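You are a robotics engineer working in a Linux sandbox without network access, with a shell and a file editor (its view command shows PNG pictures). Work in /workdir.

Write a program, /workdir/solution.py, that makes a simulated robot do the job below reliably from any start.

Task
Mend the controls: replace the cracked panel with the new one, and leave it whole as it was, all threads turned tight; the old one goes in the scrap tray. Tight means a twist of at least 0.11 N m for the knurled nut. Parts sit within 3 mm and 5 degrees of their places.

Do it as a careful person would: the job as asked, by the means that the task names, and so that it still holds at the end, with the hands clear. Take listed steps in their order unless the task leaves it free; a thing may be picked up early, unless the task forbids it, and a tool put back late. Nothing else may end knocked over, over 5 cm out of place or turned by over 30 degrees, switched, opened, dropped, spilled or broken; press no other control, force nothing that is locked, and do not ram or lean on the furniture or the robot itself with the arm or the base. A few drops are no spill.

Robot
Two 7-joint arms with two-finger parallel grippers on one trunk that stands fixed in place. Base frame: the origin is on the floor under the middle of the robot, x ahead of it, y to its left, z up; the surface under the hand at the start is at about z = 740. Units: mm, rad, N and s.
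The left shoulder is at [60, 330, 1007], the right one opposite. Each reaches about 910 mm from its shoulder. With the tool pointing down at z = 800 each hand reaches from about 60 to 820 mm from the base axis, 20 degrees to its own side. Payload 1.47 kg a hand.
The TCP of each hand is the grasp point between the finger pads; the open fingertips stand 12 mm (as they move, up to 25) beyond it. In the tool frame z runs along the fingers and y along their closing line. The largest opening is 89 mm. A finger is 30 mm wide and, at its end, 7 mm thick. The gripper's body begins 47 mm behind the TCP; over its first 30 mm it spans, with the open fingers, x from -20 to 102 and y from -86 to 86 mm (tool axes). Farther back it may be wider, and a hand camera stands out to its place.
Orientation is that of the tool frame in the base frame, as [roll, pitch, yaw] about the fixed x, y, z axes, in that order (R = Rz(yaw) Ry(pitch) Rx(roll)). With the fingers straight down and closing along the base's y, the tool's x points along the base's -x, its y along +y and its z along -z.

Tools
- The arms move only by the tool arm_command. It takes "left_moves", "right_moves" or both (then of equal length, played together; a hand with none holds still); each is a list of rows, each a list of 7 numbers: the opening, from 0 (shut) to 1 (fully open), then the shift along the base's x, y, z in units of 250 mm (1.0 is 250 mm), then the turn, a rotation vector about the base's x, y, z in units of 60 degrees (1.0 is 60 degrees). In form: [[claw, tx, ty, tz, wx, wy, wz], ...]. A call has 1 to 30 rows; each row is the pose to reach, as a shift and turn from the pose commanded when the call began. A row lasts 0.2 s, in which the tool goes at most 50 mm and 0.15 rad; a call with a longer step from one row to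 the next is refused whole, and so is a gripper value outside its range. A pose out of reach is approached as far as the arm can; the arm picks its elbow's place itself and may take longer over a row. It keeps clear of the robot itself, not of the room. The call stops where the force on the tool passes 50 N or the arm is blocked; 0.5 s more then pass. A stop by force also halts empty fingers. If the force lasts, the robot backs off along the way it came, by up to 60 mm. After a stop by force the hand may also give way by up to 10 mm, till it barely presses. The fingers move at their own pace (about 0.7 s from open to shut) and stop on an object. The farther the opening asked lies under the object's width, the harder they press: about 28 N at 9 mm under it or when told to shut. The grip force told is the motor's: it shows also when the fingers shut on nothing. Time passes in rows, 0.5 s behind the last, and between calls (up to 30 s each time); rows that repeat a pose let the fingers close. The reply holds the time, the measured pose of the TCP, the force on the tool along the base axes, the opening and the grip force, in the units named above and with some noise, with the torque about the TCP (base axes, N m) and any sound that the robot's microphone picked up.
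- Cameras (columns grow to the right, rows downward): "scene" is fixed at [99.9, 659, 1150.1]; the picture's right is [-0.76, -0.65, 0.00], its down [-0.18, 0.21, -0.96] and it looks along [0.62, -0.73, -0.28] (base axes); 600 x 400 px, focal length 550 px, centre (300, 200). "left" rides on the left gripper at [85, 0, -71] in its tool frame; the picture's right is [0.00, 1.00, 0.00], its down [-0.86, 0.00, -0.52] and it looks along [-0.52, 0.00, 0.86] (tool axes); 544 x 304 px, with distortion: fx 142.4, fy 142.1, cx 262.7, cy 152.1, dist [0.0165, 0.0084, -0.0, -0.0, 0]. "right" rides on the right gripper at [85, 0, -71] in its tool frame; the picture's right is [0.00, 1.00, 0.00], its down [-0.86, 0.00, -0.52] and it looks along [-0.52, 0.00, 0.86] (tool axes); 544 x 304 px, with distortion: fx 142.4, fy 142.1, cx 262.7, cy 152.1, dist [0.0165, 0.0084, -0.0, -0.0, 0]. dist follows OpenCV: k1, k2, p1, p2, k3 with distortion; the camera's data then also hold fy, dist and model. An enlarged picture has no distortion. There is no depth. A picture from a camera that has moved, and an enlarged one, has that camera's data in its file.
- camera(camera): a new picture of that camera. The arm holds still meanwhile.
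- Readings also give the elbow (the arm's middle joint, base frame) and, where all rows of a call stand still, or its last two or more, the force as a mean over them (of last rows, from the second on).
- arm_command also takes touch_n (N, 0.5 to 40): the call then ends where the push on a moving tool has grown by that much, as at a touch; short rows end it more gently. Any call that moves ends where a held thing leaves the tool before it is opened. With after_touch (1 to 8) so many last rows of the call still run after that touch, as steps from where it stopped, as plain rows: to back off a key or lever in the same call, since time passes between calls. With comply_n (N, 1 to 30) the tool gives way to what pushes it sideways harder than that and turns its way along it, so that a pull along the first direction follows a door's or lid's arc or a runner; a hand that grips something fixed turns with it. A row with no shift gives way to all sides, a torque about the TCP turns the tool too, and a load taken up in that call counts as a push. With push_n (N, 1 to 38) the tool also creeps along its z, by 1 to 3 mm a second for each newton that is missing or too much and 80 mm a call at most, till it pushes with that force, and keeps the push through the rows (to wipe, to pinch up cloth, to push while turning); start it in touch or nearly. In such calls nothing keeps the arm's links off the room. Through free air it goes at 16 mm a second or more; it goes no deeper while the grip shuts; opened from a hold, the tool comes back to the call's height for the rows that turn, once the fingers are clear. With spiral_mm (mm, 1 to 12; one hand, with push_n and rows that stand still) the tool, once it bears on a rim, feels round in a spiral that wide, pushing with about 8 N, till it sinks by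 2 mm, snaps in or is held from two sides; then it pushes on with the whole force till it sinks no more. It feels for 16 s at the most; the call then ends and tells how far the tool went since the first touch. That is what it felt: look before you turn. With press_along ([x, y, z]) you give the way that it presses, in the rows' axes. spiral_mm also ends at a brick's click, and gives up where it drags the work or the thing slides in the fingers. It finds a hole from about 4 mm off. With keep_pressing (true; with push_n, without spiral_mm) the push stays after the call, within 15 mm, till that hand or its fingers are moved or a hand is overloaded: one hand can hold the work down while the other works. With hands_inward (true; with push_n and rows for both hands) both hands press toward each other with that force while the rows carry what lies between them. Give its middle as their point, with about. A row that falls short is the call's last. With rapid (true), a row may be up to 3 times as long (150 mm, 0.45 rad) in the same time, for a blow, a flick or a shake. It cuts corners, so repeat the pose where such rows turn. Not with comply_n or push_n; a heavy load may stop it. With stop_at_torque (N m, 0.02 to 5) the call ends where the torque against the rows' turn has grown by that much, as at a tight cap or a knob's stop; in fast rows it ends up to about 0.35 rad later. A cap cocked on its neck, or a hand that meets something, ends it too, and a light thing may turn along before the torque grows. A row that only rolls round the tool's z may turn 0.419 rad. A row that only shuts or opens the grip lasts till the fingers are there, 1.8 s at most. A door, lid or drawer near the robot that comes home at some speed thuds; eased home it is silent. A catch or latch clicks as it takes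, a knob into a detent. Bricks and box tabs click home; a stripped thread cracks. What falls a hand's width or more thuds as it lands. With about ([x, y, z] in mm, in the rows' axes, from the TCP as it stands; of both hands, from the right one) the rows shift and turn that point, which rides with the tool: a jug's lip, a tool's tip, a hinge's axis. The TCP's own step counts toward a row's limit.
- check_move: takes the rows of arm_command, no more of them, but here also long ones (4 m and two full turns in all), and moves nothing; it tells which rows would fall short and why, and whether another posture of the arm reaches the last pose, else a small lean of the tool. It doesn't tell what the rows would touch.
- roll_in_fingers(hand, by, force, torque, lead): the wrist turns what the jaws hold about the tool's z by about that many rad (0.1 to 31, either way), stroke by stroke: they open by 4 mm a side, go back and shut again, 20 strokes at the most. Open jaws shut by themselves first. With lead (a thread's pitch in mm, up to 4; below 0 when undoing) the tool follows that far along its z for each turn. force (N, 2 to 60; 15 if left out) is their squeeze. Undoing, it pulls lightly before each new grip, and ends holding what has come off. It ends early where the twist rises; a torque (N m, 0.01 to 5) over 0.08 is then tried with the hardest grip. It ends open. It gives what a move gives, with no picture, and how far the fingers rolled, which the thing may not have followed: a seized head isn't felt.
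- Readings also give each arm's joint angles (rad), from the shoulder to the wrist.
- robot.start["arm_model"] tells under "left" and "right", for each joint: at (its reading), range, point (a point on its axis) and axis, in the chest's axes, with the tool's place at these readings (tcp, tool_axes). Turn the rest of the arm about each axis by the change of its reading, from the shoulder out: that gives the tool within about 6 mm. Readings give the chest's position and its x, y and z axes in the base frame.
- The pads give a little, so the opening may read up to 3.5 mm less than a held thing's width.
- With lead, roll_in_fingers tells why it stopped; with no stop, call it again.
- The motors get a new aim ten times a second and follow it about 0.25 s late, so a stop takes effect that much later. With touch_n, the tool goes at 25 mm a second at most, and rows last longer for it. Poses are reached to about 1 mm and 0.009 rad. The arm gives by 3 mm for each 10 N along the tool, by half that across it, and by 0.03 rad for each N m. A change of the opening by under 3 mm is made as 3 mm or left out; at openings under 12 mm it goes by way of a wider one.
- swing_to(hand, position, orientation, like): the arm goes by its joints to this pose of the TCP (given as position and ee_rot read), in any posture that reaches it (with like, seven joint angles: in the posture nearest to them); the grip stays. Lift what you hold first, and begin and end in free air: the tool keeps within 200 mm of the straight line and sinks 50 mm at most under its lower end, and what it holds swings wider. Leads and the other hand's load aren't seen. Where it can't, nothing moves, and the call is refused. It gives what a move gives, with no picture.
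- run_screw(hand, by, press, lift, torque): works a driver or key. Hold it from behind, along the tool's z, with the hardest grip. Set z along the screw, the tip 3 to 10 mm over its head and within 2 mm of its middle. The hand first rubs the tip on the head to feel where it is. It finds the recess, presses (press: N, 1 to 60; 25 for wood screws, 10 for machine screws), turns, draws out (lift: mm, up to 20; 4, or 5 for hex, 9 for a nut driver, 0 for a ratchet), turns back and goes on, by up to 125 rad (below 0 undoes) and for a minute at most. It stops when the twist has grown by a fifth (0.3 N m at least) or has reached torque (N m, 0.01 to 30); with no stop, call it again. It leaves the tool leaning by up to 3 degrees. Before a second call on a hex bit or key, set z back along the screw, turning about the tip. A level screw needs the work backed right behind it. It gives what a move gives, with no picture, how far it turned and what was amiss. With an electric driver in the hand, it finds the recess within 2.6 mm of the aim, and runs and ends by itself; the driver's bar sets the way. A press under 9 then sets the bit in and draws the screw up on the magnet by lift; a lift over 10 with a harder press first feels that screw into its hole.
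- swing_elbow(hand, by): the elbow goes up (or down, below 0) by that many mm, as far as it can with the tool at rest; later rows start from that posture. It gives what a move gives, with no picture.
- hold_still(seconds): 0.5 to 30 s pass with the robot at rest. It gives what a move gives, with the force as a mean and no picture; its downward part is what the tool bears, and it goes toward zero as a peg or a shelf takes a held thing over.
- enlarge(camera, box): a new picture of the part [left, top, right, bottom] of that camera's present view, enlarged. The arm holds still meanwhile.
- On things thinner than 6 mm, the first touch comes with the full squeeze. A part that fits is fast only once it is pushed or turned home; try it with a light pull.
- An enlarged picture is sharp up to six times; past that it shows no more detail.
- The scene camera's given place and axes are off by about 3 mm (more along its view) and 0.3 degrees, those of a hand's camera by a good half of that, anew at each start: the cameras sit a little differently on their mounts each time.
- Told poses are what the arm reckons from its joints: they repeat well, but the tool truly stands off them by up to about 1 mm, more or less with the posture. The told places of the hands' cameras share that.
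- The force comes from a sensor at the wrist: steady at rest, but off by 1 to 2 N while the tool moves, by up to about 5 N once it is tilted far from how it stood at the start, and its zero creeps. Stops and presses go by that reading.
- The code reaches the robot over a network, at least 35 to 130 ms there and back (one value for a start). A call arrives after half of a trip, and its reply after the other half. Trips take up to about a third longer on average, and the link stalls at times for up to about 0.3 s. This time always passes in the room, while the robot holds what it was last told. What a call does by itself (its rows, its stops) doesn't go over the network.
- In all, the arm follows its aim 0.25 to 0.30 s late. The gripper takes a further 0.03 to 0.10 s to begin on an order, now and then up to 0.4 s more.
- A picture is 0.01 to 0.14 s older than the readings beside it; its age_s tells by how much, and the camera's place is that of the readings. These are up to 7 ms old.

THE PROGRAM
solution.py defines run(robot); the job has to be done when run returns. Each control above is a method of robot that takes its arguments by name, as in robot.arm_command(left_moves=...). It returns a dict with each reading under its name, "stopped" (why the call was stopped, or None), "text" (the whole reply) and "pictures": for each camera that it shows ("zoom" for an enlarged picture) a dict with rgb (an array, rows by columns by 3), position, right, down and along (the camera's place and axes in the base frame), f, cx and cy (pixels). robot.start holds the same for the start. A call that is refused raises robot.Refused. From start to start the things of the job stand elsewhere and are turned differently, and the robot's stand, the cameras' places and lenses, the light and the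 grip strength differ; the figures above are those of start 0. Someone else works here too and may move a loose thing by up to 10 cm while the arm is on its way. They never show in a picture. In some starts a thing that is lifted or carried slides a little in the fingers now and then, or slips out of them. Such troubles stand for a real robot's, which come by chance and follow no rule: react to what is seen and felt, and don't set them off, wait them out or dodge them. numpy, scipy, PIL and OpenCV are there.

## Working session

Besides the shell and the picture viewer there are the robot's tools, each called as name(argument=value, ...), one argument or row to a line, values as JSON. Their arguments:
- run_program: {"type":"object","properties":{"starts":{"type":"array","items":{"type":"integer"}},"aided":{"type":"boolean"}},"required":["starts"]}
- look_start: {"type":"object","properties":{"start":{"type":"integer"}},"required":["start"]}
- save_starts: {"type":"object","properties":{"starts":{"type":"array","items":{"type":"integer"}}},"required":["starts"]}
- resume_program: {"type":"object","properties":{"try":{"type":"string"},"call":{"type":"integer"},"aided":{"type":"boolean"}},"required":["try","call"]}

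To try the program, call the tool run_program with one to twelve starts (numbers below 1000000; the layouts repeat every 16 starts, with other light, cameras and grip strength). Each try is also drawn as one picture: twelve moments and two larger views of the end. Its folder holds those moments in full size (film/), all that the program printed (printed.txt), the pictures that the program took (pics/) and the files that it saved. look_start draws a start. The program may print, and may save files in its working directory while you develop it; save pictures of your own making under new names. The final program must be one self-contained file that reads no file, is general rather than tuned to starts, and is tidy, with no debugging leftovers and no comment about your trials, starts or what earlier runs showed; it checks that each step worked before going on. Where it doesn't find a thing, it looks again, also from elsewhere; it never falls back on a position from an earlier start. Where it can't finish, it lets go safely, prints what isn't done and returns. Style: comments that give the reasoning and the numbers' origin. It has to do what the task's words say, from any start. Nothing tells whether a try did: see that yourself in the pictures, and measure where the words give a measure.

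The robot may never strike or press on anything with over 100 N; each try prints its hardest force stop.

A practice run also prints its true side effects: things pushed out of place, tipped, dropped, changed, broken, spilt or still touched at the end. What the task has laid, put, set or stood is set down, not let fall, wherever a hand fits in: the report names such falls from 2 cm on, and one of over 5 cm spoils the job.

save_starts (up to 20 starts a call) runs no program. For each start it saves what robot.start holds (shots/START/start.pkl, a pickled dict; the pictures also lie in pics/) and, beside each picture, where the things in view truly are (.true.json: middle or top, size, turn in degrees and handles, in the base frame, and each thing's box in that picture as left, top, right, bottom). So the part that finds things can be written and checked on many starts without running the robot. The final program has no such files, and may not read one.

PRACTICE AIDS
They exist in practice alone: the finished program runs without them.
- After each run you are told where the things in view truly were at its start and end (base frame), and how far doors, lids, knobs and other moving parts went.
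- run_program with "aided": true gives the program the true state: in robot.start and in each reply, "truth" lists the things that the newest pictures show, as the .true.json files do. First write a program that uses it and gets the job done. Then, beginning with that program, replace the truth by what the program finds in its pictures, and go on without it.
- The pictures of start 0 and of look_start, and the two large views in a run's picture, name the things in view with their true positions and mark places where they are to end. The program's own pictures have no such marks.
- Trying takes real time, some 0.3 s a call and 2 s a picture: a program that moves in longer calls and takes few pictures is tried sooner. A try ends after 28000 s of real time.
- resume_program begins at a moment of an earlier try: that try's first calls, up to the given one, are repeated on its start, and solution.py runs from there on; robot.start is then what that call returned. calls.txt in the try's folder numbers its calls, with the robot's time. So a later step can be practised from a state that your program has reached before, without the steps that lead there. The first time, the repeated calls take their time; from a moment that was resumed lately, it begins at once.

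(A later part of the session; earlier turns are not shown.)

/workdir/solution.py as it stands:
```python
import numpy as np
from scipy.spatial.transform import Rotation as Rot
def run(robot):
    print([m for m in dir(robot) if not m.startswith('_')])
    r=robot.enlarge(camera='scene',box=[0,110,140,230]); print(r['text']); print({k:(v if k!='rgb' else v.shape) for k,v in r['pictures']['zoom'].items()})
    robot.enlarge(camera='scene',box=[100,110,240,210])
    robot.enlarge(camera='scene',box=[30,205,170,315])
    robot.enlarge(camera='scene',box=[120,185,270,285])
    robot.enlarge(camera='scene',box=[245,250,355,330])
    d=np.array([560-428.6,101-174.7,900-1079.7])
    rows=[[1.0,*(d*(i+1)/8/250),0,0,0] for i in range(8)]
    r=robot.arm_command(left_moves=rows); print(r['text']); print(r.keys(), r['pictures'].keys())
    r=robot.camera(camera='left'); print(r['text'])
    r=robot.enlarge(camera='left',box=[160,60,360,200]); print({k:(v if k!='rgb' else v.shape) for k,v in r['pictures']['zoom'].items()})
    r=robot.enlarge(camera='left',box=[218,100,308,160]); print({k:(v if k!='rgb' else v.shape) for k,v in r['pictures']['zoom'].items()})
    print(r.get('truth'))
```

run_program(
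  starts=[0],
  aided=true,
)

```text
start 0: the program ran to its end; ended at 3 s after 9 calls; force stops 0; side effects: none; picture: runs/002_start0/film.png
truly, at the start (base frame, mm): new panel middle [618.0, -87.0, 754.0], turned -9.0 degrees; knurled nut middle [571.0, 151.0, 791.0], turned -90.0 degrees; switch tip middle [571.0, 151.0, 806.0], turned -90.0 degrees; knurled nut middle [578.0, 101.0, 791.0], turned -90.0 degrees; black knob middle [578.0, 101.0, 805.0], turned -90.0 degrees; knurled nut middle [586.0, 42.0, 791.0], turned -90.0 degrees; black knob middle [586.0, 42.0, 805.0], turned -90.0 degrees; cracked panel middle [579.0, 95.0, 784.0], turned -82.0 degrees; scrap tray top [643.0, -185.0, 744.0], turned -90.0 degrees; panel rest middle [618.0, -87.0, 745.0], turned -9.0 degrees; scrap tray middle [643.0, -185.0, 752.0], turned -90.0 degrees; guitar body middle [672.0, 182.0, 774.0], turned -90.0 degrees
truly, at the end (base frame, mm): new panel middle [618.0, -87.0, 754.0], turned -9.0 degrees; knurled nut middle [571.0, 151.0, 791.0], turned -90.0 degrees; switch tip middle [571.0, 151.0, 806.0], turned -90.0 degrees; knurled nut middle [578.0, 101.0, 791.0], turned -90.0 degrees; black knob middle [578.0, 101.0, 805.0], turned -90.0 degrees; knurled nut middle [586.0, 42.0, 791.0], turned -90.0 degrees; black knob middle [586.0, 42.0, 805.0], turned -90.0 degrees; cracked panel middle [579.0, 95.0, 784.0], turned -82.0 degrees; scrap tray top [643.0, -185.0, 744.0], turned -90.0 degrees; guitar body middle [672.0, 182.0, 774.0], turned -90.0 degrees; panel rest middle [618.0, -87.0, 745.0], turned -9.0 degrees; scrap tray middle [643.0, -185.0, 752.0], turned -90.0 degrees; control panel leaflet middle [944.0, 106.0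, 873.0], turned -92.0 degrees; gold pole piece middle [569.0, 502.0, 759.0], turned -90.0 degrees; gold pole piece middle [605.0, 502.0, 759.0], turned -90.0 degrees; gold pole piece middle [641.0, 502.0, 759.0], turned -90.0 degrees
rgb': (307, 544, 3)}
{'position': array([475.6, 101. , 970.1]), 'right': array([-1.3e-03,  1.0e+00,  3.0e-04]), 'down': array([0.8558, 0.001 , 0.5171]), 'along': array([ 0.5171,  0.0009, -0.8558]), 'f': 729.0, 'cx': 270.3, 'cy': 266.8, 'age_s': 0.132, 'rgb': (307, 544, 3)}
[{'name': 'new panel', 'centre': [618.0, -87.0, 754.0], 'size': [160.0, 42.0, 8.0], 'yaw': -9.0, 'tilt': 0, 'foot_top_z': [750.0, 758.0]}, {'name': 'knurled nut', 'centre': [571.0, 151.0, 791.0], 'size': [17.0, 17.0, 6.0], 'yaw': -90.0, 'tilt': 0, 'foot_top_z': [788.0, 794.0]}, {'name': 'switch tip', 'centre': [571.0, 151.0, 806.0], 'size': [12.0, 12.0, 21.0], 'yaw': -90.0, 'tilt': 0, 'foot_top_z': [796.0, 817.0]}, {'name': 'knurled nut', 'centre': [578.0, 101.0, 791.0], 'size': [17.0, 17.0, 6.0], 'yaw': -90.0, 'tilt': 0, 'foot_top_z': [788.0, 794.0]}, {'name': 'black knob', 'centre': [578.0, 101.0, 805.0], 'size': [23.0, 23.0, 18.0], 'yaw': -90.0, 'tilt': 0, 'foot_top_z': [796.0, 814.0]}, {'name': 'knurled nut', 'centre': [586.0, 42.0, 791.0], 'size': [17.0, 17.0, 6.0], 'yaw': -90.0, 'tilt': 0, 'foot_top_z': [788.0, 794.0]}, {'name': 'black knob', 'centre': [586.0, 42.0, 805.0], 'size': [23.0, 23.0, 18.0], 'yaw': -90.0, 'tilt': 0, 'foot_top_z': [796.0, 814.0]}, {'name': 'cracked panel', 'centre': [579.0, 95.0, 784.0], 'size': [160.0, 42.0, 8.0], 'yaw': -82.0, 'tilt': 0, 'foot_top_z': [780.0, 788.0]}, {'name': 'scrap tray', 'top': [643.0, -185.0, 744.0], 'size': [89.0, 204.0], 'yaw': -90.0}, {'name': 'guitar body', 'centre': [672.0, 182.0, 774.0], 'size': [393.0, 282.0, 68.0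], 'yaw': -90.0, 'tilt': 0, 'foot_top_z': [740.0, 808.0]}, {'name': 'panel rest', 'centre': [618.0, -87.0, 745.0], 'size': [110.0, 50.0, 10.0], 'yaw': -9.0, 'tilt': 0, 'foot_top_z': [740.0, 750.0]}, {'name': 'scrap tray', 'centre': [643.0, -185.0, 752.0], 'size': [95.0, 210.0, 25.0], 'yaw': -90.0, 'tilt': 0, 'foot_top_z': [740.0, 765.0]}, {'name': 'control panel leaflet', 'centre': [944.0, 106.0, 873.0], 'size': [420.0, 193.0, 265.0], 'yaw': -92.0, 'tilt': 0, 'foot_top_z': [740.0, 1005.0]}, {'name': 'gold pole piece', 'centre': [569.0, 502.0, 759.0], 'size': [10.0, 10.0, 22.0], 'yaw': -90.0, 'tilt': 0, 'foot_top_z': [748.0, 770.0]}, {'name': 'gold pole piece', 'centre': [605.0, 502.0, 759.0], 'size': [10.0, 10.0, 22.0], 'yaw': -90.0, 'tilt': 0, 'foot_top_z': [748.0, 770.0]}, {'name': 'gold pole piece', 'centre': [641.0, 502.0, 759.0], 'size': [10.0, 10.0, 22.0], 'yaw': -90.0, 'tilt': 0, 'foot_top_z': [748.0, 770.0]}]
```

```bash
cd /workdir; ls -R runs/002_start0 | head -60; cut -c1-700 runs/002_start0/printed.txt; cat runs/002_start0/calls.txt | cut -c1-200
cat > mont.py <<'EOF'
import sys
from PIL import Image, ImageDraw
out=sys.argv[1]; n=int(sys.argv[2]); fs=sys.argv[3:]
ims=[Image.open(f).convert('RGB') for f in fs]
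w=max(i.width for i in ims); h=max(i.height for i in ims)
M=Image.new('RGB',(w*n,h*((len(ims)+n-1)//n)))
for k,i in enumerate(ims):
    ImageDraw.Draw(i).text((2,2),fs[k].split('/')[-1],fill=(255,255,0))
    M.paste(i,((k%n)*w,(k//n)*h))
M.save(out)
EOF
python3 mont.py tmp/a.png 3 runs/002_start0/pics/*zoom*.png runs/002_start0/pics/00[67]_left.png
```

```text
runs/002_start0:
calls.txt
film
film.png
pics
printed.txt
solution.py

runs/002_start0/film:
00_0s.png
01_0s.png
02_0s.png
03_0s.png
04_0s.png
05_0s.png
06_3s.png
07_3s.png
08_3s.png
09_3s.png
10_3s.png
11_3s.png

runs/002_start0/pics:
000_left.json
000_left.png
000_right.json
000_right.png
000_scene.json
000_scene.png
001_zoom.json
001_zoom.png
002_zoom.json
002_zoom.png
003_zoom.json
003_zoom.png
004_zoom.json
004_zoom.png
005_zoom.json
005_zoom.png
007_left.json
007_left.png
008_zoom.json
008_zoom.png
009_zoom.json
009_zoom.png
['Refused', 'start']
3.33 times; it has an f, cx and cy of its own
{'position': array([  99.9,  659. , 1150.1]), 'right': array([-0.7612, -0.6485,  0.    ]), 'down': array([-0.1783,  0.2093, -0.9615]), 'along': array([ 0.6235, -0.7319, -0.275 ]), 'f': 1831.7, 'cx': 1000.0, 'cy': 300.0, 'age_s': 0.117, 'rgb': (400, 600, 3)}
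clock: 2.8
left_position: [560.0, 101.1, 899.6]
left_ee_rot: [3.141, -0.002, -3.14]
left_force: [-0.5, 0.1, 0.1]
left_ft_torque: [-0.01, -0.07, 0.0]
left_finger_gap: 88.8
left_grasp_force: 0.0
left_joint angles: [0.635, 0.337, -0.232, 1.813, 0.091, 1.002, -2.773]
left_elbow: [183.9, 252.9, 1266.9]
right_position: [430.8, -169.2, 1055.2]
right_ee_rot: [-3.141, 0.002, -3.141]
right_force: [-0.2, 0.1, 0.1]
right_ft_torque: [-0.01, -0.04, 0.0]
right_finger_gap: 88.8
right_grasp_force: 0.0
right_joint angles: [1.477, -0.442, -0.873, 2.042, -0.339, 1.403, -2.431]
right_elbow: [90.9, -428.0, 1286.0]
left joints allow a turn about the tool's z of: [0.349, -6.283]
chest position: [-0.0, 0.0, 1007.1]
chest axes: [[1.0, -0.0001, 0.0], [0.0001, 1.0, 0.0], [0.0, 0.0, 1.0]]
dict_keys(['stopped', 'text', 'clock', 'left_position', 'left_ee_rot', 'left_force', 'left_ft_torque', 'left_finger_gap', 'left_grasp_force', 'left_joint angles', 'left_elbow', 'right_position', 'right_ee_rot', 'right_force', 'right_ft_torque', 'right_finger_gap', 'right_grasp_force', 'right_joint angles', 'right_elbow', "left joints allow a turn about the tool's z of", 'chest position', 'chest axes', 'truth', 'pictures']) dict_keys([])
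taken
{'position': array([475.6, 101. , 970.1]), 'right': array([-1.1e-03,  1.0e+00,  4.0e-04]), 'down': array([8.560e-01, 8.000e-04, 5.169e-01]), 'along': array([ 0.5169,  0.0009, -0.856 ]), 'f': 313.8, 'cx': 277.7, 'cy': 201.6, 'age_s': 0.106, 'rgb': (307, 544, 3)}
{'position': array([475.6, 101. , 970.1]), 'right': array([-1.3e-03,  1.0e+00,  3.0e-04]), 'down': array([0.8558, 0.001 , 0.5171]), 'along': array([ 0.5171,  0.0009, -0.8558]), 'f': 729.0, 'cx': 270.3, 'cy': 266.8, 'age_s': 0.132, 'rgb': (307, 544, 3)}
[{'name': 'new panel', 'centre': [618.0, -87.0, 754.0], 'size': [160.0, 42.0, 8.0], 'yaw': -9.0, 'tilt': 0, 'foot_top_z': [750.0, 758.0]}, {'name': 'knurled nut', 'centre': [571.0, 151.0, 791.0], 'size': [17.0, 17.0, 6.0], 'yaw': -90.0, 'tilt': 0, 'foot_top_z': [788.0, 794.0]}, {'name': 'switch tip', 'centre': [571.0, 151.0, 806.0], 'size': [12.0, 12.0, 21.0], 'yaw': -90.0, 'tilt': 0, 'foot_top_z': [796.0, 817.0]}, {'name': 'knurled nut', 'centre': [578.0, 101.0, 791.0], 'size': [17.0, 17.0, 6.0], 'yaw': -90.0, 'tilt': 0, 'foot_top_z': [788.0, 794.0]}, {'name': 'black knob', 'centre': [578.0, 101.0, 805.0], 'size': [23.0, 23.0, 18.0], 'yaw': -90.0, 'tilt': 0, 'foot_top_z': [796.0, 814.0]}, {
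1 0.1 s enlarge
2 0.1 s enlarge
3 0.2 s enlarge
4 0.3 s enlarge
5 0.4 s enlarge
6 2.8 s arm_command
7 2.8 s camera
8 2.9 s enlarge
9 3.0 s enlarge
```

View /workdir/tmp/a.png

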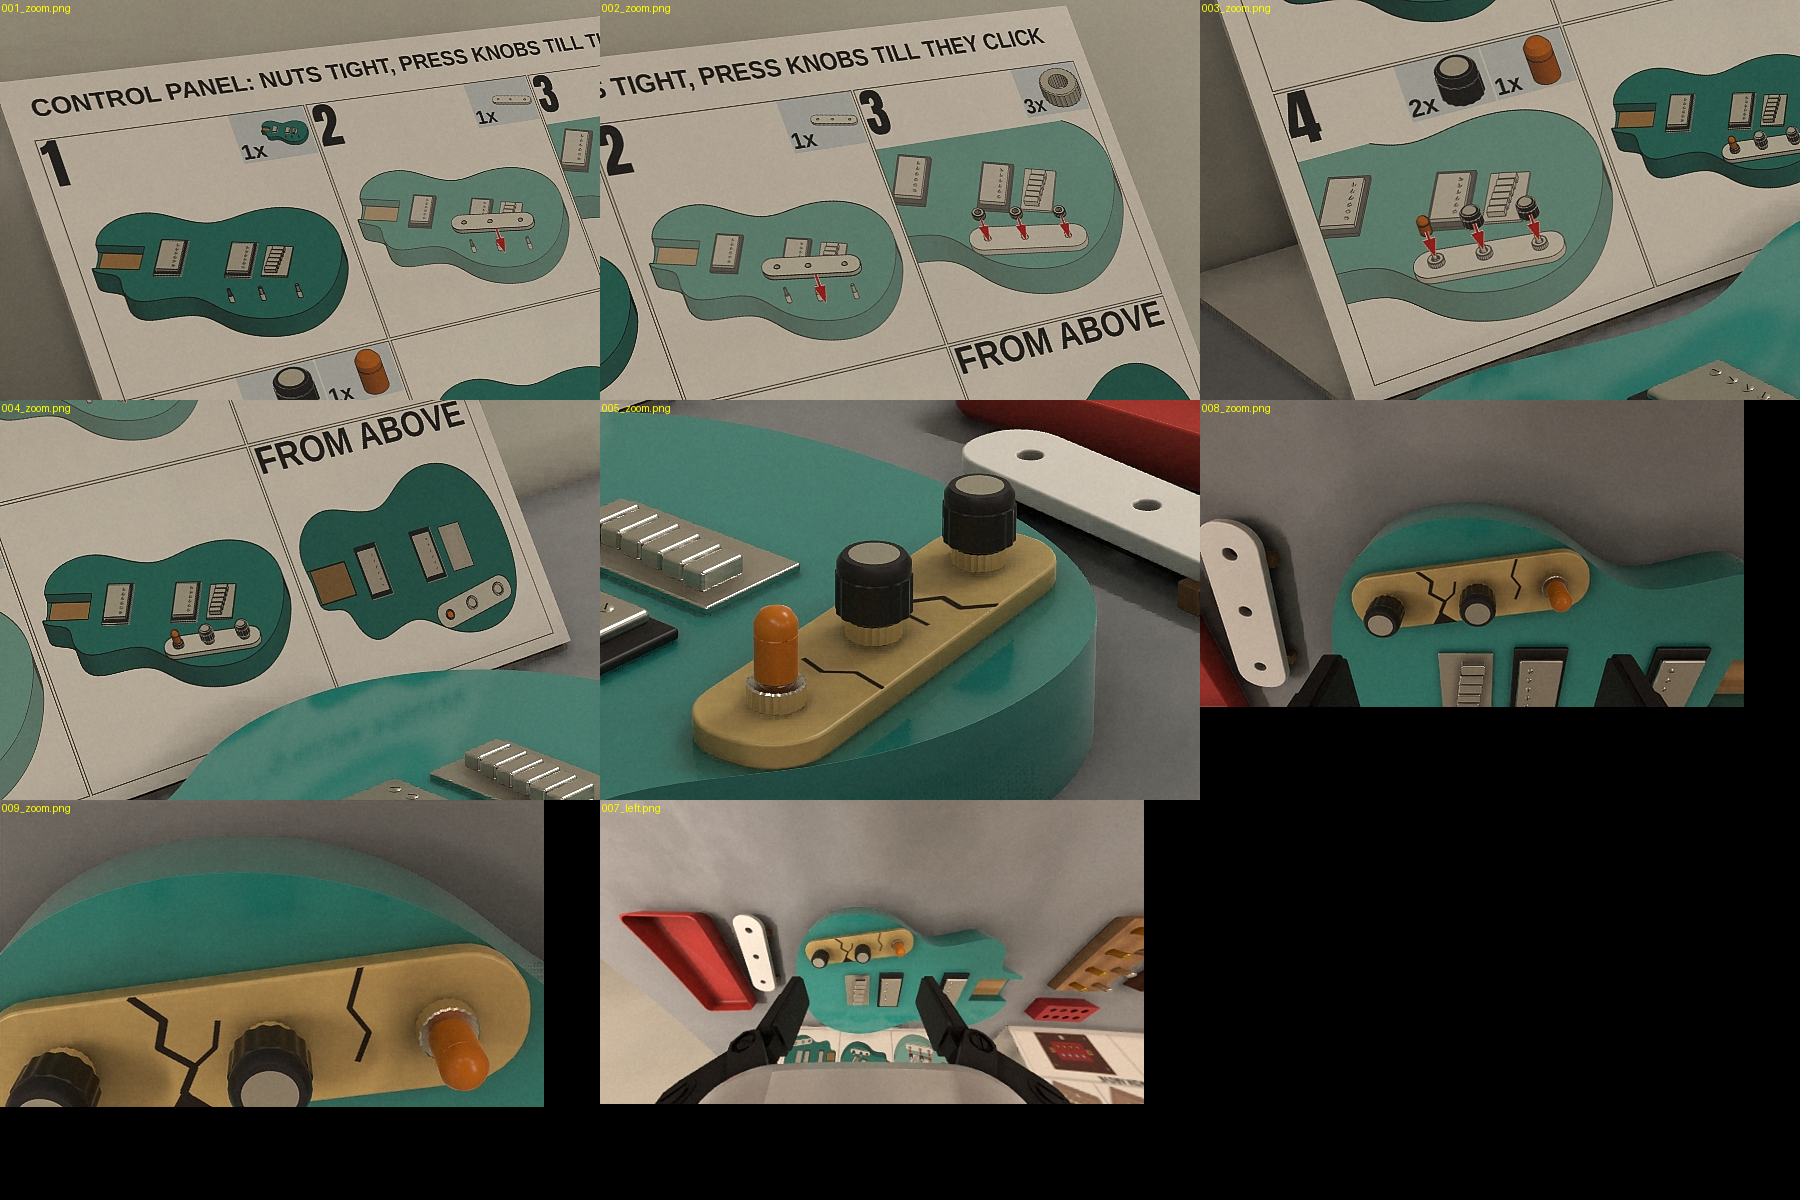

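```bash
cd /workdir; cat > devlib.py <<'EOF'
import numpy as np
from scipy.spatial.transform import Rotation as Rot
np.set_printoptions(precision=2,suppress=True,linewidth=200)
R0=np.diag([-1.,1.,-1.])
def Rz(a): return Rot.from_rotvec([0,0,a]).as_matrix()
def down(deg): return Rz(np.radians(deg))@R0
class Arm:
    def __init__(s,robot,side):
        s.robot=robot; s.side=side; s.take(robot.start); s.g=min(1,s.gap/88.8) ; s.sync()
    def take(s,r):
        s.r=r; k=s.side
        if k+'_position' in r:
            s.p=np.array(r[k+'_position'],float); s.R=Rot.from_euler('xyz',r[k+'_ee_rot']).as_matrix()
            s.f=np.array(r[k+'_force']); s.t=np.array(r[k+'_ft_torque']); s.gap=r[k+'_finger_gap']; s.gf=r[k+'_grasp_force']; s.q=r[k+'_joint angles']
        return r
    def sync(s): s.cp=s.p.copy(); s.cR=s.R.copy()
    def yaw(s): 
        M=s.R@R0.T; return np.degrees(np.arctan2(M[1,0],M[0,0]))
    def show(s,tag):
        extra=[l for l in s.r['text'].split('\n') if not l.startswith(('left_','right_','chest','clock','left joints','right joints'))]
        print(f"{tag:14s} t={s.r.get('clock')} p={s.p} cmd={s.cp} yaw={s.yaw():.1f} tilt={s.R[:2,2]*1000} f={s.f} tq={s.t} gap={s.gap} gf={s.gf} q7={s.q[6]} stop={s.r['stopped']} {extra}")
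    def rows(s,rows,tag='',**kw):
        r=s.take(s.robot.arm_command(**{s.side+'_moves':[[float(v) for v in x] for x in rows]},**kw))
        if r['stopped'] or 'push_n' in kw or 'comply_n' in kw: s.sync()
        else:
            s.cp=s.cp+np.array(rows[-1][1:4])*250; s.cR=Rot.from_rotvec(np.array(rows[-1][4:])*np.pi/3).as_matrix()@s.cR
        s.g=rows[-1][0]
        if tag: s.show(tag)
        return r
    def go(s,p=None,R=None,g=None,step=40,hold=0,tag='',**kw):
        p=s.cp if p is None else np.array(p,float); R=s.cR if R is None else R; g=s.g if g is None else g
        while True:
            d=p-s.cp; w=Rot.from_matrix(R@s.cR.T).as_rotvec()
            n=max(1,int(np.ceil(max(np.linalg.norm(d)/step,np.linalg.norm(w)/0.14))))
            m=min(n,30-hold)
            rows=[[g,*(d*(i+1)/n/250),*(w*(i+1)/n/(np.pi/3))] for i in range(m)]
            rows+=[rows[-1]]*hold
            r=s.rows(rows,tag if m==n else '',**kw)
            if m==n or r['stopped']:
                if m!=n and tag: s.show(tag)
                return r
    def by(s,d,**kw): return s.go(s.cp+np.array(d,float),**kw)
    def grip(s,mm,tag='grip',n=3): return s.rows([[max(0,min(1,mm/88.8)),0,0,0,0,0,0]]*n,tag)
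    def still(s,t=0.6,tag='still'):
        r=s.take(s.robot.hold_still(seconds=t)); s.show(tag); return r
    def zoom(s,box): return s.robot.enlarge(camera=s.side,box=box)
    def roll(s,**kw):
        r=s.take(s.robot.roll_in_fingers(hand=s.side,**kw)); s.sync(); s.g=s.gap/88.8; s.show('roll'); return r
def truth(r,names=None):
    for t in r.get('truth',[]):
        if 'centre' in t and (names is None or any(n in t['name'] for n in names)): print('     ',t['name'],t['centre'],t['yaw'],t['tilt'])
EOF
cat > exp.py <<'EOF'
def run(robot):
    L=Arm(robot,'left')
    L.go([450,150,800],down(0),tag='above')
    for mm in [88.8,60,42,30,23,17,12,0]:
        L.grip(mm)
        L.go([450,150,772],tag='near')
        L.go([450,150,745],step=1.0,touch_n=3,tag='touch')
        L.still()
        L.go([450,150,780])
    L.go([450,150,880],g=45/88.8)
    L.go([578.2,101,880],down(8),tag='over')
    L.go([578.2,101,824],tag='at',step=15)
    L.zoom([180,100,345,230])
    L.grip(0,n=5)
    L.still()
    L.zoom([180,100,345,230])
    for i in range(14):
        L.by([0,0,1.5],step=0.75,hold=2,tag='pull')
    L.by([0,0,20],tag='up')
    truth(L.zoom([180,60,345,230]),['knob','guitar','nut'])
    robot.enlarge(camera='scene',box=[245,230,355,330])
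EOF
cat devlib.py exp.py > solution.py
```

```text
(no output)
```

run_program(
  starts=[0],
  aided=true,
)

```text
start 0: the program ran to its end; ended at 88 s after 65 calls; force stops 0; side effects: cp knob1 is still touched; picture: runs/003_start0/film.png
truly, at the start (base frame, mm): new panel middle [618.0, -87.0, 754.0], turned -9.0 degrees; knurled nut middle [571.0, 151.0, 791.0], turned -90.0 degrees; switch tip middle [571.0, 151.0, 806.0], turned -90.0 degrees; knurled nut middle [578.0, 101.0, 791.0], turned -90.0 degrees; black knob middle [578.0, 101.0, 805.0], turned -90.0 degrees; knurled nut middle [586.0, 42.0, 791.0], turned -90.0 degrees; black knob middle [586.0, 42.0, 805.0], turned -90.0 degrees; cracked panel middle [579.0, 95.0, 784.0], turned -82.0 degrees; scrap tray top [643.0, -185.0, 744.0], turned -90.0 degrees; panel rest middle [618.0, -87.0, 745.0], turned -9.0 degrees; scrap tray middle [643.0, -185.0, 752.0], turned -90.0 degrees; guitar body middle [672.0, 182.0, 774.0], turned -90.0 degrees
truly, at the end (base frame, mm): new panel middle [618.0, -87.0, 754.0], turned -9.0 degrees; knurled nut middle [571.0, 150.0, 791.0], turned -90.0 degrees; switch tip middle [571.0, 150.0, 806.0], turned -90.0 degrees; knurled nut middle [578.0, 101.0, 791.0], turned -90.0 degrees; black knob middle [578.0, 101.0, 846.0], turned -90.0 degrees; knurled nut middle [587.0, 41.0, 791.0], turned -90.0 degrees; black knob middle [587.0, 41.0, 805.0], turned -90.0 degrees; cracked panel middle [579.0, 95.0, 784.0], turned -82.0 degrees; scrap tray top [643.0, -185.0, 744.0], turned -90.0 degrees; guitar body middle [672.0, 181.0, 774.0], turned -90.0 degrees; panel rest middle [618.0, -87.0, 745.0], turned -9.0 degrees; scrap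 tray middle [643.0, -185.0, 752.0], turned -90.0 degrees; control panel leaflet middle [944.0, 106.0, 873.0], turned -92.0 degrees; gold pole piece middle [569.0, 502.0, 759.0], turned -90.0 degrees; gold pole piece middle [605.0, 502.0, 759.0], turned -90.0 degrees; gold pole piece middle [641.0, 502.0, 759.0], turned -90.0 degrees
49 -4.09] f=[-0.7  0.6 -0.2] tq=[-0.06 -0.07  0.  ] gap=22.8 gf=28.4 q7=-2.658 stop=None []
pull           t=73.1 p=[578.5 100.8 829.9] cmd=[578.2 101.  830. ] yaw=7.6 tilt=[-3.49 -4.09] f=[-0.5  0.1 -0.1] tq=[-0.02 -0.06 -0.01] gap=22.8 gf=27.8 q7=-2.658 stop=None []
pull           t=74.5 p=[578.3 100.9 831.8] cmd=[578.2 101.  831.5] yaw=7.6 tilt=[-3.49 -4.09] f=[-0.4  0.2 -0.5] tq=[-0.04 -0.05 -0.01] gap=22.8 gf=28.0 q7=-2.658 stop=None []
pull           t=75.9 p=[578.3 100.9 832.8] cmd=[578.2 101.  833. ] yaw=7.6 tilt=[-3.49 -4.09] f=[-0.5  0.2 -0.2] tq=[-0.03 -0.06 -0.01] gap=22.8 gf=27.5 q7=-2.658 stop=None []
pull           t=77.3 p=[578.4 101.  834.4] cmd=[578.2 101.  834.5] yaw=7.6 tilt=[-3.49 -4.09] f=[-0.6  0.1 -0.2] tq=[-0.02 -0.08 -0.01] gap=22.8 gf=27.8 q7=-2.656 stop=None []
pull           t=78.8 p=[578.3 100.8 836.2] cmd=[578.2 101.  836. ] yaw=7.6 tilt=[-3.49 -4.09] f=[-0.5  0.  -0.3] tq=[-0.01 -0.06 -0.01] gap=22.8 gf=27.5 q7=-2.656 stop=None []
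pull           t=80.2 p=[578.3 100.9 837.8] cmd=[578.2 101.  837.5] yaw=7.6 tilt=[-3.49 -4.09] f=[-0.3  0.4 -0.5] tq=[-0.05 -0.05  0.  ] gap=22.8 gf=27.6 q7=-2.656 stop=None []
pull           t=81.6 p=[578.3 100.8 838.7] cmd=[578.2 101.  839. ] yaw=7.6 tilt=[-3.49 -4.09] f=[-0.6  0.  -0.1] tq=[-0.01 -0.08  0.  ] gap=22.8 gf=27.7 q7=-2.655 stop=None []
pull           t=83.0 p=[578.1 101.  840.4] cmd=[578.2 101.  840.5] yaw=7.6 tilt=[-3.49 -4.09] f=[-0.4  0.3 -0.3] tq=[-0.05 -0.06  0.  ] gap=22.8 gf=27.7 q7=-2.655 stop=None []
pull           t=84.4 p=[578.2 101.  842.3] cmd=[578.2 101.  842. ] yaw=7.6 tilt=[-3.49 -4.09] f=[-0.7  0.4  0.1] tq=[-0.07 -0.11 -0.01] gap=22.8 gf=27.4 q7=-2.655 stop=None []
pull           t=85.9 p=[577.7 100.9 843.2] cmd=[578.2 101.  843.5] yaw=7.6 tilt=[-3.49 -4.09] f=[-0.7  0.4  0. ] tq=[-0.07 -0.11 -0.01] gap=22.8 gf=27.6 q7=-2.655 stop=None []
pull           t=87.3 p=[577.9 101.  845. ] cmd=[578.2 101.  845. ] yaw=7.6 tilt=[-3.49 -4.09] f=[-0.4  0.3  0.1] tq=[-0.05 -0.04 -0.01] gap=22.8 gf=27.8 q7=-2.653 stop=None []
up             t=88.1 p=[578.2 101.  864.6] cmd=[578.2 101.  865. ] yaw=7.7 tilt=[-4.47 -4.23] f=[-0.6  0.4 -0.4] tq=[-0.06 -0.09 -0.01] gap=22.8 gf=28.1 q7=-2.648 stop=None []
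      knurled nut [571.0, 150.0, 791.0] -90.0 0
      knurled nut [578.0, 101.0, 791.0] -90.0 0
      black knob [578.0, 101.0, 846.0] -90.0 0
      knurled nut [587.0, 41.0, 791.0] -90.0 0
      black knob [587.0, 41.0, 805.0] -90.0 0
      guitar body [672.0, 181.0, 774.0] -90.0 0
```

```bash
cd /workdir; cut -c1-260 runs/003_start0/printed.txt | head -36; python3 mont.py tmp/a.png 2 runs/003_start0/pics/*zoom*.png
```

```text
above          t=2.2 p=[449.5 150.1 799.3] cmd=[450. 150. 800.] yaw=0.1 tilt=[-4.    1.59] f=[-0.3 -0.2  0. ] tq=[ 0.02 -0.05  0.  ] gap=88.8 gf=0.1 q7=-2.756 stop=None []
grip           t=3.5 p=[449.6 150.1 799.6] cmd=[450. 150. 800.] yaw=0.1 tilt=[-0.    0.59] f=[-0.5  0.   0.3] tq=[-0.01 -0.08 -0.01] gap=88.8 gf=0.0 q7=-2.756 stop=None []
near           t=4.3 p=[450.1 150.4 771.8] cmd=[450. 150. 772.] yaw=0.1 tilt=[-2.    0.59] f=[-0.5  0.2  0.1] tq=[-0.03 -0.07  0.  ] gap=88.8 gf=0.1 q7=-2.78 stop=None []
touch          t=9.3 p=[449.9 149.9 752.4] cmd=[449.9 149.9 752.4] yaw=0.1 tilt=[-0.    0.59] f=[-0.5  0.2  0.4] tq=[-0.03 -0.1  -0.01] gap=88.8 gf=0.1 q7=-2.798 stop=stopped in row 22 (left hand): the force on the tool changed by as much as was asked; the com
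still          t=10.5 p=[449.9 149.9 752.4] cmd=[449.9 149.9 752.4] yaw=0.1 tilt=[-0.    0.59] f=[-0.6  0.2  0.2] tq=[-0.04 -0.09  0.  ] gap=88.8 gf=0.1 q7=-2.796 stop=None []
grip           t=12.8 p=[450.  150.7 779.9] cmd=[450. 150. 780.] yaw=0.1 tilt=[1.   0.59] f=[-0.5  0.1  0. ] tq=[-0.02 -0.07 -0.01] gap=60.0 gf=0.0 q7=-2.77 stop=None []
near           t=13.6 p=[450.6 150.6 772.2] cmd=[450. 150. 772.] yaw=0.1 tilt=[1.   0.59] f=[-0.6 -0.1  0.1] tq=[ 0.02 -0.09 -0.01] gap=60.0 gf=0.1 q7=-2.777 stop=None []
touch          t=16.8 p=[450.1 149.9 761.2] cmd=[450.1 149.9 761.2] yaw=0.1 tilt=[-0.    0.59] f=[-0.5  0.1  0.3] tq=[-0.03 -0.09 -0.01] gap=60.0 gf=0.0 q7=-2.784 stop=stopped in row 13 (left hand): the force on the tool changed by as much as was asked; the co
still          t=17.9 p=[450.  149.9 761.2] cmd=[450.1 149.9 761.2] yaw=0.1 tilt=[1.   0.59] f=[-0.5  0.2  0.2] tq=[-0.03 -0.07 -0.01] gap=60.0 gf=0.0 q7=-2.784 stop=None []
grip           t=20.2 p=[449.7 150.3 780. ] cmd=[450. 150. 780.] yaw=0.1 tilt=[ 1.   -1.59] f=[-0.5  0.   0. ] tq=[ 0.   -0.08  0.  ] gap=42.0 gf=0.1 q7=-2.766 stop=None []
near           t=21.0 p=[450.4 150.5 772.2] cmd=[450. 150. 772.] yaw=0.1 tilt=[ 1.   -1.59] f=[-0.5  0.3  0.2] tq=[-0.04 -0.07  0.  ] gap=42.0 gf=0.0 q7=-2.773 stop=None []
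touch          t=23.7 p=[450.5 150.1 763.8] cmd=[450.5 150.1 763.8] yaw=0.1 tilt=[-0.    0.59] f=[-0.7  0.2  0.3] tq=[-0.02 -0.08  0.  ] gap=42.0 gf=0.1 q7=-2.779 stop=stopped in row 11 (left hand): the force on the tool changed by as much as was asked; the co
still          t=24.9 p=[450.5 150.1 763.8] cmd=[450.5 150.1 763.8] yaw=0.1 tilt=[1.   0.59] f=[-0.6  0.1  0.1] tq=[-0.02 -0.09 -0.01] gap=42.0 gf=0.0 q7=-2.78 stop=None []
grip           t=27.2 p=[450.  150.2 780.4] cmd=[450. 150. 780.] yaw=0.1 tilt=[ 4.   -2.59] f=[-0.4  0.2 -0.3] tq=[-0.03 -0.06 -0.01] gap=30.0 gf=0.1 q7=-2.765 stop=None []
near           t=28.0 p=[449.3 150.4 772.1] cmd=[450. 150. 772.] yaw=0.1 tilt=[ 2.   -2.59] f=[-0.4  0.   0.1] tq=[ 0.   -0.06  0.  ] gap=30.0 gf=0.0 q7=-2.77 stop=None []
touch          t=30.7 p=[449.6 150.3 765. ] cmd=[449.6 150.3 765. ] yaw=0.1 tilt=[ 2.   -0.59] f=[-0.5  0.3  0.6] tq=[-0.02 -0.07  0.  ] gap=30.0 gf=0.6 q7=-2.773 stop=stopped in row 11 (left hand): the force on the tool changed by as much as was asked; the co
still          t=31.8 p=[449.6 150.3 765. ] cmd=[449.6 150.3 765. ] yaw=0.1 tilt=[ 2.   -2.59] f=[-0.7  0.3  0.5] tq=[-0.04 -0.07  0.01] gap=30.0 gf=0.0 q7=-2.775 stop=None []
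grip           t=34.1 p=[450.4 149.5 779.9] cmd=[450. 150. 780.] yaw=0.1 tilt=[ 4.   -2.59] f=[-0.6  0.3  0.1] tq=[-0.05 -0.08 -0.01] gap=22.8 gf=0.0 q7=-2.759 stop=None []
near           t=35.1 p=[450.1 149.4 772.2] cmd=[450. 150. 772.] yaw=0.1 tilt=[ 4.   -2.59] f=[-0.6  0.3  0.4] tq=[-0.05 -0.08 -0.01] gap=22.8 gf=0.1 q7=-2.766 stop=None []
touch          t=37.6 p=[449.7 149.3 765.4] cmd=[449.7 149.3 765.4] yaw=0.1 tilt=[ 4.   -2.59] f=[-0.4  0.2  0.9] tq=[ 0.   -0.05 -0.01] gap=22.8 gf=0.0 q7=-2.77 stop=stopped in row 10 (left hand): the force on the tool changed by as much as was asked; the com
still          t=38.8 p=[449.7 149.3 765.4] cmd=[449.7 149.3 765.4] yaw=0.1 tilt=[ 4.   -2.59] f=[-0.5  0.1  0.7] tq=[ 0.   -0.07 -0.01] gap=22.8 gf=0.0 q7=-2.77 stop=None []
grip           t=41.0 p=[450.2 150.9 779.6] cmd=[450. 150. 780.] yaw=0.1 tilt=[ 4.   -2.59] f=[-0.5  0.2 -0.2] tq=[-0.04 -0.07 -0.01] gap=16.8 gf=0.0 q7=-2.761 stop=None []
near           t=41.9 p=[450.7 150.7 772.3] cmd=[450. 150. 772.] yaw=0.1 tilt=[ 5.   -2.58] f=[-0.3  0.1  0.4] tq=[-0.03 -0.05 -0.01] gap=16.8 gf=0.1 q7=-2.766 stop=None []
touch          t=44.1 p=[450.  150.7 765.4] cmd=[450.  150.7 765.4] yaw=0.1 tilt=[ 4.   -2.59] f=[-0.5  0.3  0.5] tq=[-0.07 -0.09  0.  ] gap=16.8 gf=0.1 q7=-2.77 stop=stopped in row 9 (left hand): the force on the tool changed by as much as was asked; the comm
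still          t=45.3 p=[449.9 150.8 765.4] cmd=[450.  150.7 765.4] yaw=0.1 tilt=[ 4.   -2.59] f=[-0.5  0.4  0.4] tq=[-0.06 -0.06  0.  ] gap=16.8 gf=0.1 q7=-2.77 stop=None []
grip           t=47.7 p=[449.7 150.4 780. ] cmd=[450. 150. 780.] yaw=0.1 tilt=[ 5.   -2.58] f=[-0.7  0.5  0.2] tq=[-0.08 -0.09  0.  ] gap=12.0 gf=0.0 q7=-2.758 stop=None []
near           t=48.5 p=[450.2 150.4 772.4] cmd=[450. 150. 772.] yaw=0.1 tilt=[ 5.   -2.58] f=[-0.5  0.   0.2] tq=[-0.01 -0.08  0.  ] gap=12.0 gf=0.0 q7=-2.763 stop=None []
touch          t=50.9 p=[450.3 149.7 765.3] cmd=[450.3 149.7 765.3] yaw=0.1 tilt=[ 4.   -2.59] f=[-0.1  0.1  0.3] tq=[-0.03 -0.01 -0.01] gap=12.0 gf=0.0 q7=-2.765 stop=stopped in row 9 (left hand): the force on the tool changed by as much as was asked; the com
still          t=52.1 p=[450.2 149.8 765.3] cmd=[450.3 149.7 765.3] yaw=0.1 tilt=[ 5.   -2.58] f=[-0.2  0.2  0.3] tq=[-0.03 -0.02 -0.01] gap=12.0 gf=0.1 q7=-2.765 stop=None []
grip           t=54.4 p=[449.7 149.9 779.7] cmd=[450. 150. 780.] yaw=0.1 tilt=[-0.01  4.59] f=[-0.7  0.5 -0.2] tq=[-0.07 -0.1  -0.01] gap=0.0 gf=22.4 q7=-2.745 stop=None []
near           t=55.2 p=[450.  149.5 772.2] cmd=[450. 150. 772.] yaw=0.1 tilt=[-0.01  4.59] f=[-0.7  0.2  0.2] tq=[-0.03 -0.11  0.  ] gap=0.0 gf=22.6 q7=-2.751 stop=None []
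touch          t=57.8 p=[449.8 150.1 764.3] cmd=[449.8 150.1 764.3] yaw=0.1 tilt=[-0.01  4.59] f=[-0.5  0.4  0.2] tq=[-0.06 -0.08  0.  ] gap=0.0 gf=22.5 q7=-2.756 stop=stopped in row 10 (left hand): the force on the tool changed by as much as was asked; the co
still          t=58.9 p=[449.8 150.1 764.3] cmd=[449.8 150.1 764.3] yaw=0.1 tilt=[-0.01  4.59] f=[-0.6  0.4  0. ] tq=[-0.05 -0.07  0.  ] gap=0.0 gf=22.8 q7=-2.756 stop=None []
over           t=62.4 p=[577.9 101.1 879.2] cmd=[578.2 101.  880. ] yaw=7.7 tilt=[-6.72 -2.52] f=[-0.4  0.2  0.1] tq=[-0.05 -0.07 -0.01] gap=44.8 gf=0.0 q7=-2.639 stop=None []
at             t=63.8 p=[578.8 100.9 824.4] cmd=[578.2 101.  824. ] yaw=7.6 tilt=[-4.48 -4.22] f=[-0.6  0.6  0. ] tq=[-0.09 -0.09  0.  ] gap=44.8 gf=0.0 q7=-2.66 stop=None []
grip           t=66.0 p=[578.2 101.2 823.7] cmd=[578.2 101.  824. ] yaw=7.7 tilt=[-4.2  -6.21] f=[-2.6  1.9  0.3] tq=[-0.1  -0.04  0.02] gap=22.8 gf=28.0 q7=-2.662 stop=None []
```

View /workdir/tmp/a.png

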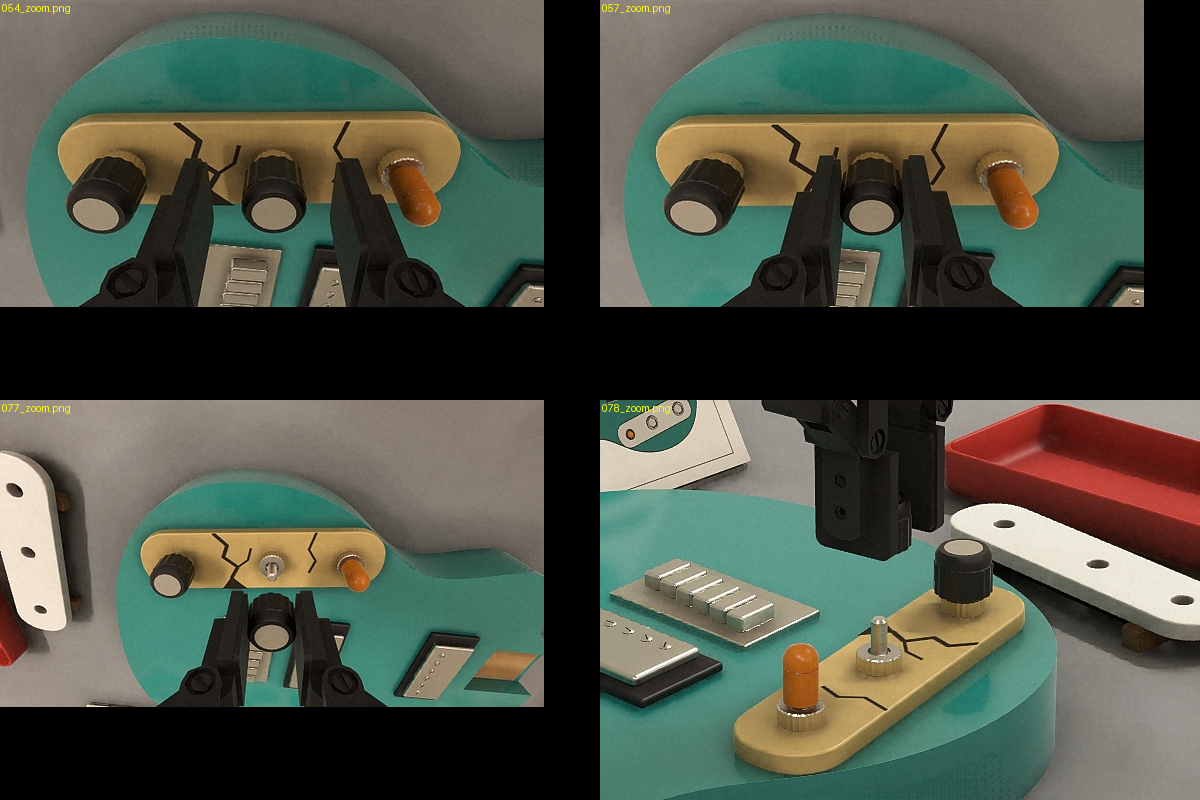

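```bash
cd /workdir; cut -c1-260 runs/003_start0/printed.txt | sed -n 37,42p; grep -m1 touch runs/003_start0/printed.txt; tail -3 runs/003_start0/calls.txt
cat > exp.py <<'EOF'
def run(robot):
    L=Arm(robot,'left'); L.g=0
    L.go([440,100,865],down(8),tag='above')
    L.go([440,100,772])
    L.go([440,100,755],step=1.0,touch_n=2,tag='touch')
    L.grip(36)
    truth(L.zoom([200,110,325,200]),['knob'])
    L.by([0,0,80])
    L.go([578.3,100.8,860],g=30/88.8)
    L.go([578.3,100.8,822],step=10)
    L.go([578.3,100.8,805],step=1.0,touch_n=2,tag='touch')
    L.by([0,0,1.0],hold=2,tag='up')
    L.zoom([200,110,325,200])
    L.grip(0,n=5)
    L.still()
    L.zoom([200,110,325,200])
    r=L.roll(by=-31,lead=-1.0,force=30,torque=0.5)
    print(r['text'])
    truth(L.zoom([200,110,325,200]),['nut','guitar'])
    robot.enlarge(camera='scene',box=[245,230,355,330])
EOF
cat devlib.py exp.py > solution.py
```

```text
still          t=67.1 p=[578.2 101.2 823.7] cmd=[578.2 101.  824. ] yaw=7.7 tilt=[-4.2  -6.21] f=[-2.6  1.8  0.3] tq=[-0.09 -0.04  0.03] gap=22.8 gf=27.5 q7=-2.662 stop=None []
pull           t=68.6 p=[578.2 101.2 823.7] cmd=[578.2 101.  825.5] yaw=7.7 tilt=[-4.47 -4.23] f=[-2.1  2.2 -4.3] tq=[-0.08 -0.07  0.03] gap=22.8 gf=27.8 q7=-2.66 stop=None []
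pull           t=70.2 p=[578.6 100.7 827.5] cmd=[578.2 101.  827. ] yaw=7.6 tilt=[-3.49 -4.09] f=[-2.   1.3  0.9] tq=[ 0.02  0.02 -0.01] gap=22.8 gf=27.8 q7=-2.66 stop=None ['heard: pop']
pull           t=71.6 p=[578.5 100.7 827.9] cmd=[578.2 101.  828.5] yaw=7.6 tilt=[-3.49 -4.09] f=[-0.7  0.6 -0.2] tq=[-0.06 -0.07  0.  ] gap=22.8 gf=28.4 q7=-2.658 stop=None []
pull           t=73.1 p=[578.5 100.8 829.9] cmd=[578.2 101.  830. ] yaw=7.6 tilt=[-3.49 -4.09] f=[-0.5  0.1 -0.1] tq=[-0.02 -0.06 -0.01] gap=22.8 gf=27.8 q7=-2.658 stop=None []
pull           t=74.5 p=[578.3 100.9 831.8] cmd=[578.2 101.  831.5] yaw=7.6 tilt=[-3.49 -4.09] f=[-0.4  0.2 -0.5] tq=[-0.04 -0.05 -0.01] gap=22.8 gf=28.0 q7=-2.658 stop=None []
touch          t=9.3 p=[449.9 149.9 752.4] cmd=[449.9 149.9 752.4] yaw=0.1 tilt=[-0.    0.59] f=[-0.5  0.2  0.4] tq=[-0.03 -0.1  -0.01] gap=88.8 gf=0.1 q7=-2.798 stop=stopped in row 22 (left hand): the force on the tool changed by as much as was asked; the commanded pose now lies on the row's line, as far along as the tool got ["stopped in row 22 (left hand): the force on the tool changed by as much as was asked; the commanded pose now lies on the row's line, as far along as the tool got"]
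63 88.1 s arm_command
64 88.2 s enlarge
65 88.2 s enlarge
```

resume_program(
  try="003_start0",
  call=65,
  aided=true,
)

```text
start 0: the program ran to its end; ended at 173 s after 17 calls; force stops 0; side effects: none; picture: runs/004_start0/film.png
truly, at the start (base frame, mm): new panel middle [618.0, -87.0, 754.0], turned -9.0 degrees; knurled nut middle [571.0, 151.0, 791.0], turned -90.0 degrees; switch tip middle [571.0, 151.0, 806.0], turned -90.0 degrees; knurled nut middle [578.0, 101.0, 791.0], turned -90.0 degrees; black knob middle [578.0, 101.0, 805.0], turned -90.0 degrees; knurled nut middle [586.0, 42.0, 791.0], turned -90.0 degrees; black knob middle [586.0, 42.0, 805.0], turned -90.0 degrees; cracked panel middle [579.0, 95.0, 784.0], turned -82.0 degrees; scrap tray top [643.0, -185.0, 744.0], turned -90.0 degrees; panel rest middle [618.0, -87.0, 745.0], turned -9.0 degrees; scrap tray middle [643.0, -185.0, 752.0], turned -90.0 degrees; guitar body middle [672.0, 182.0, 774.0], turned -90.0 degrees
truly, at the end (base frame, mm): new panel middle [618.0, -87.0, 754.0], turned -9.0 degrees; knurled nut middle [571.0, 150.0, 791.0], turned -90.0 degrees; switch tip middle [571.0, 150.0, 806.0], turned -90.0 degrees; knurled nut middle [578.0, 101.0, 795.0], turned -155.0 degrees; black knob middle [440.0, 100.0, 749.0], turned -90.0 degrees; knurled nut middle [587.0, 41.0, 791.0], turned -90.0 degrees; black knob middle [587.0, 41.0, 805.0], turned -90.0 degrees; cracked panel middle [579.0, 95.0, 784.0], turned -82.0 degrees; scrap tray top [643.0, -185.0, 744.0], turned -90.0 degrees; guitar body middle [672.0, 181.0, 774.0], turned -90.0 degrees; panel rest middle [618.0, -87.0, 745.0], turned -9.0 degrees; scrap tray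 middle [643.0, -185.0, 752.0], turned -90.0 degrees; control panel leaflet middle [944.0, 106.0, 873.0], turned -92.0 degrees; gold pole piece middle [569.0, 502.0, 759.0], turned -90.0 degrees; gold pole piece middle [605.0, 502.0, 759.0], turned -90.0 degrees; gold pole piece middle [641.0, 502.0, 759.0], turned -90.0 degrees
         t=94.2 p=[439.8 100.2 768.2] cmd=[439.8 100.2 768.2] yaw=8.3 tilt=[1.75 1.86] f=[-0.5  0.1  0.4] tq=[-0.03 -0.08  0.  ] gap=35.6 gf=0.1 q7=-2.496 stop=None []
      black knob [440.0, 100.0, 749.0] -90.0 0
      black knob [587.0, 41.0, 805.0] -90.0 0
touch          t=101.1 p=[578.6 100.4 812.9] cmd=[578.6 100.4 812.9] yaw=8.2 tilt=[3.03 0.02] f=[-0.6  0.2  0.2] tq=[-0.04 -0.08  0.  ] gap=29.6 gf=0.0 q7=-2.644 stop=stopped in row 12 (left hand): the force on the tool changed by as much as was asked; the commanded pose now lies on the row's line, as far along as the tool got ["stopped in row 12 (left hand): the force on the tool changed by as much as was asked; the commanded pose now lies on the row's line, as far along as the tool got"]
up             t=102.3 p=[578.8 100.6 813.9] cmd=[578.6 100.4 813.9] yaw=8.2 tilt=[3.03 0.02] f=[-0.5  0.1  0.3] tq=[-0.03 -0.07  0.  ] gap=29.6 gf=0.0 q7=-2.644 stop=None []
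grip           t=104.4 p=[578.7 100.9 813.8] cmd=[578.6 100.4 813.9] yaw=8.3 tilt=[3.87 1.16] f=[-0.7  1.7 -0.1] tq=[-0.03 -0.06  0.02] gap=16.8 gf=27.7 q7=-2.642 stop=None []
still          t=105.5 p=[578.7 100.9 813.8] cmd=[578.6 100.4 813.9] yaw=8.3 tilt=[3.87 1.16] f=[-0.6  2.  -0.1] tq=[-0.04 -0.05  0.03] gap=16.8 gf=28.0 q7=-2.642 stop=None []
roll           t=172.4 p=[578.2 101.  817.8] cmd=[578.2 101.  817.8] yaw=-41.8 tilt=[-1.76  1.03] f=[-0.4  0.4 -0.1] tq=[-0.07 -0.07 -0.01] gap=26.0 gf=0.1 q7=2.567 stop=None ['fingers rolled: -17.977', 'strokes: 6']
clock: 172.4
left_position: [578.2, 101.0, 817.8]
left_ee_rot: [3.142, -0.002, 2.412]
left_force: [-0.4, 0.4, -0.1]
left_mean force: [-0.47, 0.36, -0.05]
left_ft_torque: [-0.07, -0.07, -0.01]
left_finger_gap: 26.0
left_grasp_force: 0.1
left_joint angles: [0.92, 0.579, -0.579, 1.801, 0.4, 0.881, 2.567]
left_elbow: [201.9, 189.8, 1228.0]
right_position: [430.8, -169.1, 1055.2]
right_ee_rot: [-3.141, 0.002, -3.14]
right_force: [0.1, 0.7, 0.1]
right_mean force: [0.03, 0.75, 0.02]
right_ft_torque: [-0.11, -0.01, 0.0]
right_finger_gap: 88.8
right_grasp_force: 0.1
right_joint angles: [1.475, -0.44, -0.871, 2.042, -0.337, 1.403, -2.431]
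right_elbow: [90.9, -427.9, 1287.0]
chest position: [-0.0, 0.0, 1007.1]
chest axes: [[1.0, 0.0, 0.0], [0.0, 1.0, 0.0], [0.0, 0.0, 1.0]]
fingers rolled: -17.977
strokes: 6
      knurled nut [571.0, 150.0, 791.0] -90.0 0
      knurled nut [578.0, 101.0, 795.0] -155.0 0
      knurled nut [587.0, 41.0, 791.0] -90.0 0
      guitar body [672.0, 181.0, 774.0] -90.0 0
```

```bash
cd /workdir; cut -c1-220 runs/004_start0/printed.txt | head -4; cat runs/004_start0/calls.txt | tail -8; python3 mont.py tmp/a.png 3 runs/004_start0/pics/*zoom*.png; ls runs/004_start0/pics
```

```text
above          t=89.7 p=[439.9  99.6 864.8] cmd=[440. 100. 865.] yaw=8.2 tilt=[3.73 2.15] f=[-0.7  0.4  0.2] tq=[-0.07 -0.08 -0.01] gap=22.8 gf=28.0 q7=-2.456 stop=None []
touch          t=92.7 p=[439.8 100.2 768.2] cmd=[439.8 100.2 768.2] yaw=8.3 tilt=[1.75 1.86] f=[-0.5  0.1  0.5] tq=[-0.03 -0.09  0.  ] gap=22.8 gf=28.2 q7=-2.496 stop=stopped in row 6 (left hand): the force on the tool c
grip           t=94.2 p=[439.8 100.2 768.2] cmd=[439.8 100.2 768.2] yaw=8.3 tilt=[1.75 1.86] f=[-0.5  0.1  0.4] tq=[-0.03 -0.08  0.  ] gap=35.6 gf=0.1 q7=-2.496 stop=None []
      black knob [440.0, 100.0, 749.0] -90.0 0
75 102.3 s arm_command
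76 102.3 s enlarge
77 104.4 s arm_command
78 105.5 s hold_still
79 105.6 s enlarge
80 172.4 s roll_in_fingers
81 172.4 s enlarge
82 172.5 s enlarge
079_zoom.json
079_zoom.png
085_zoom.json
085_zoom.png
092_zoom.json
092_zoom.png
096_zoom.json
096_zoom.png
099_zoom.json
099_zoom.png
100_zoom.json
100_zoom.png
```

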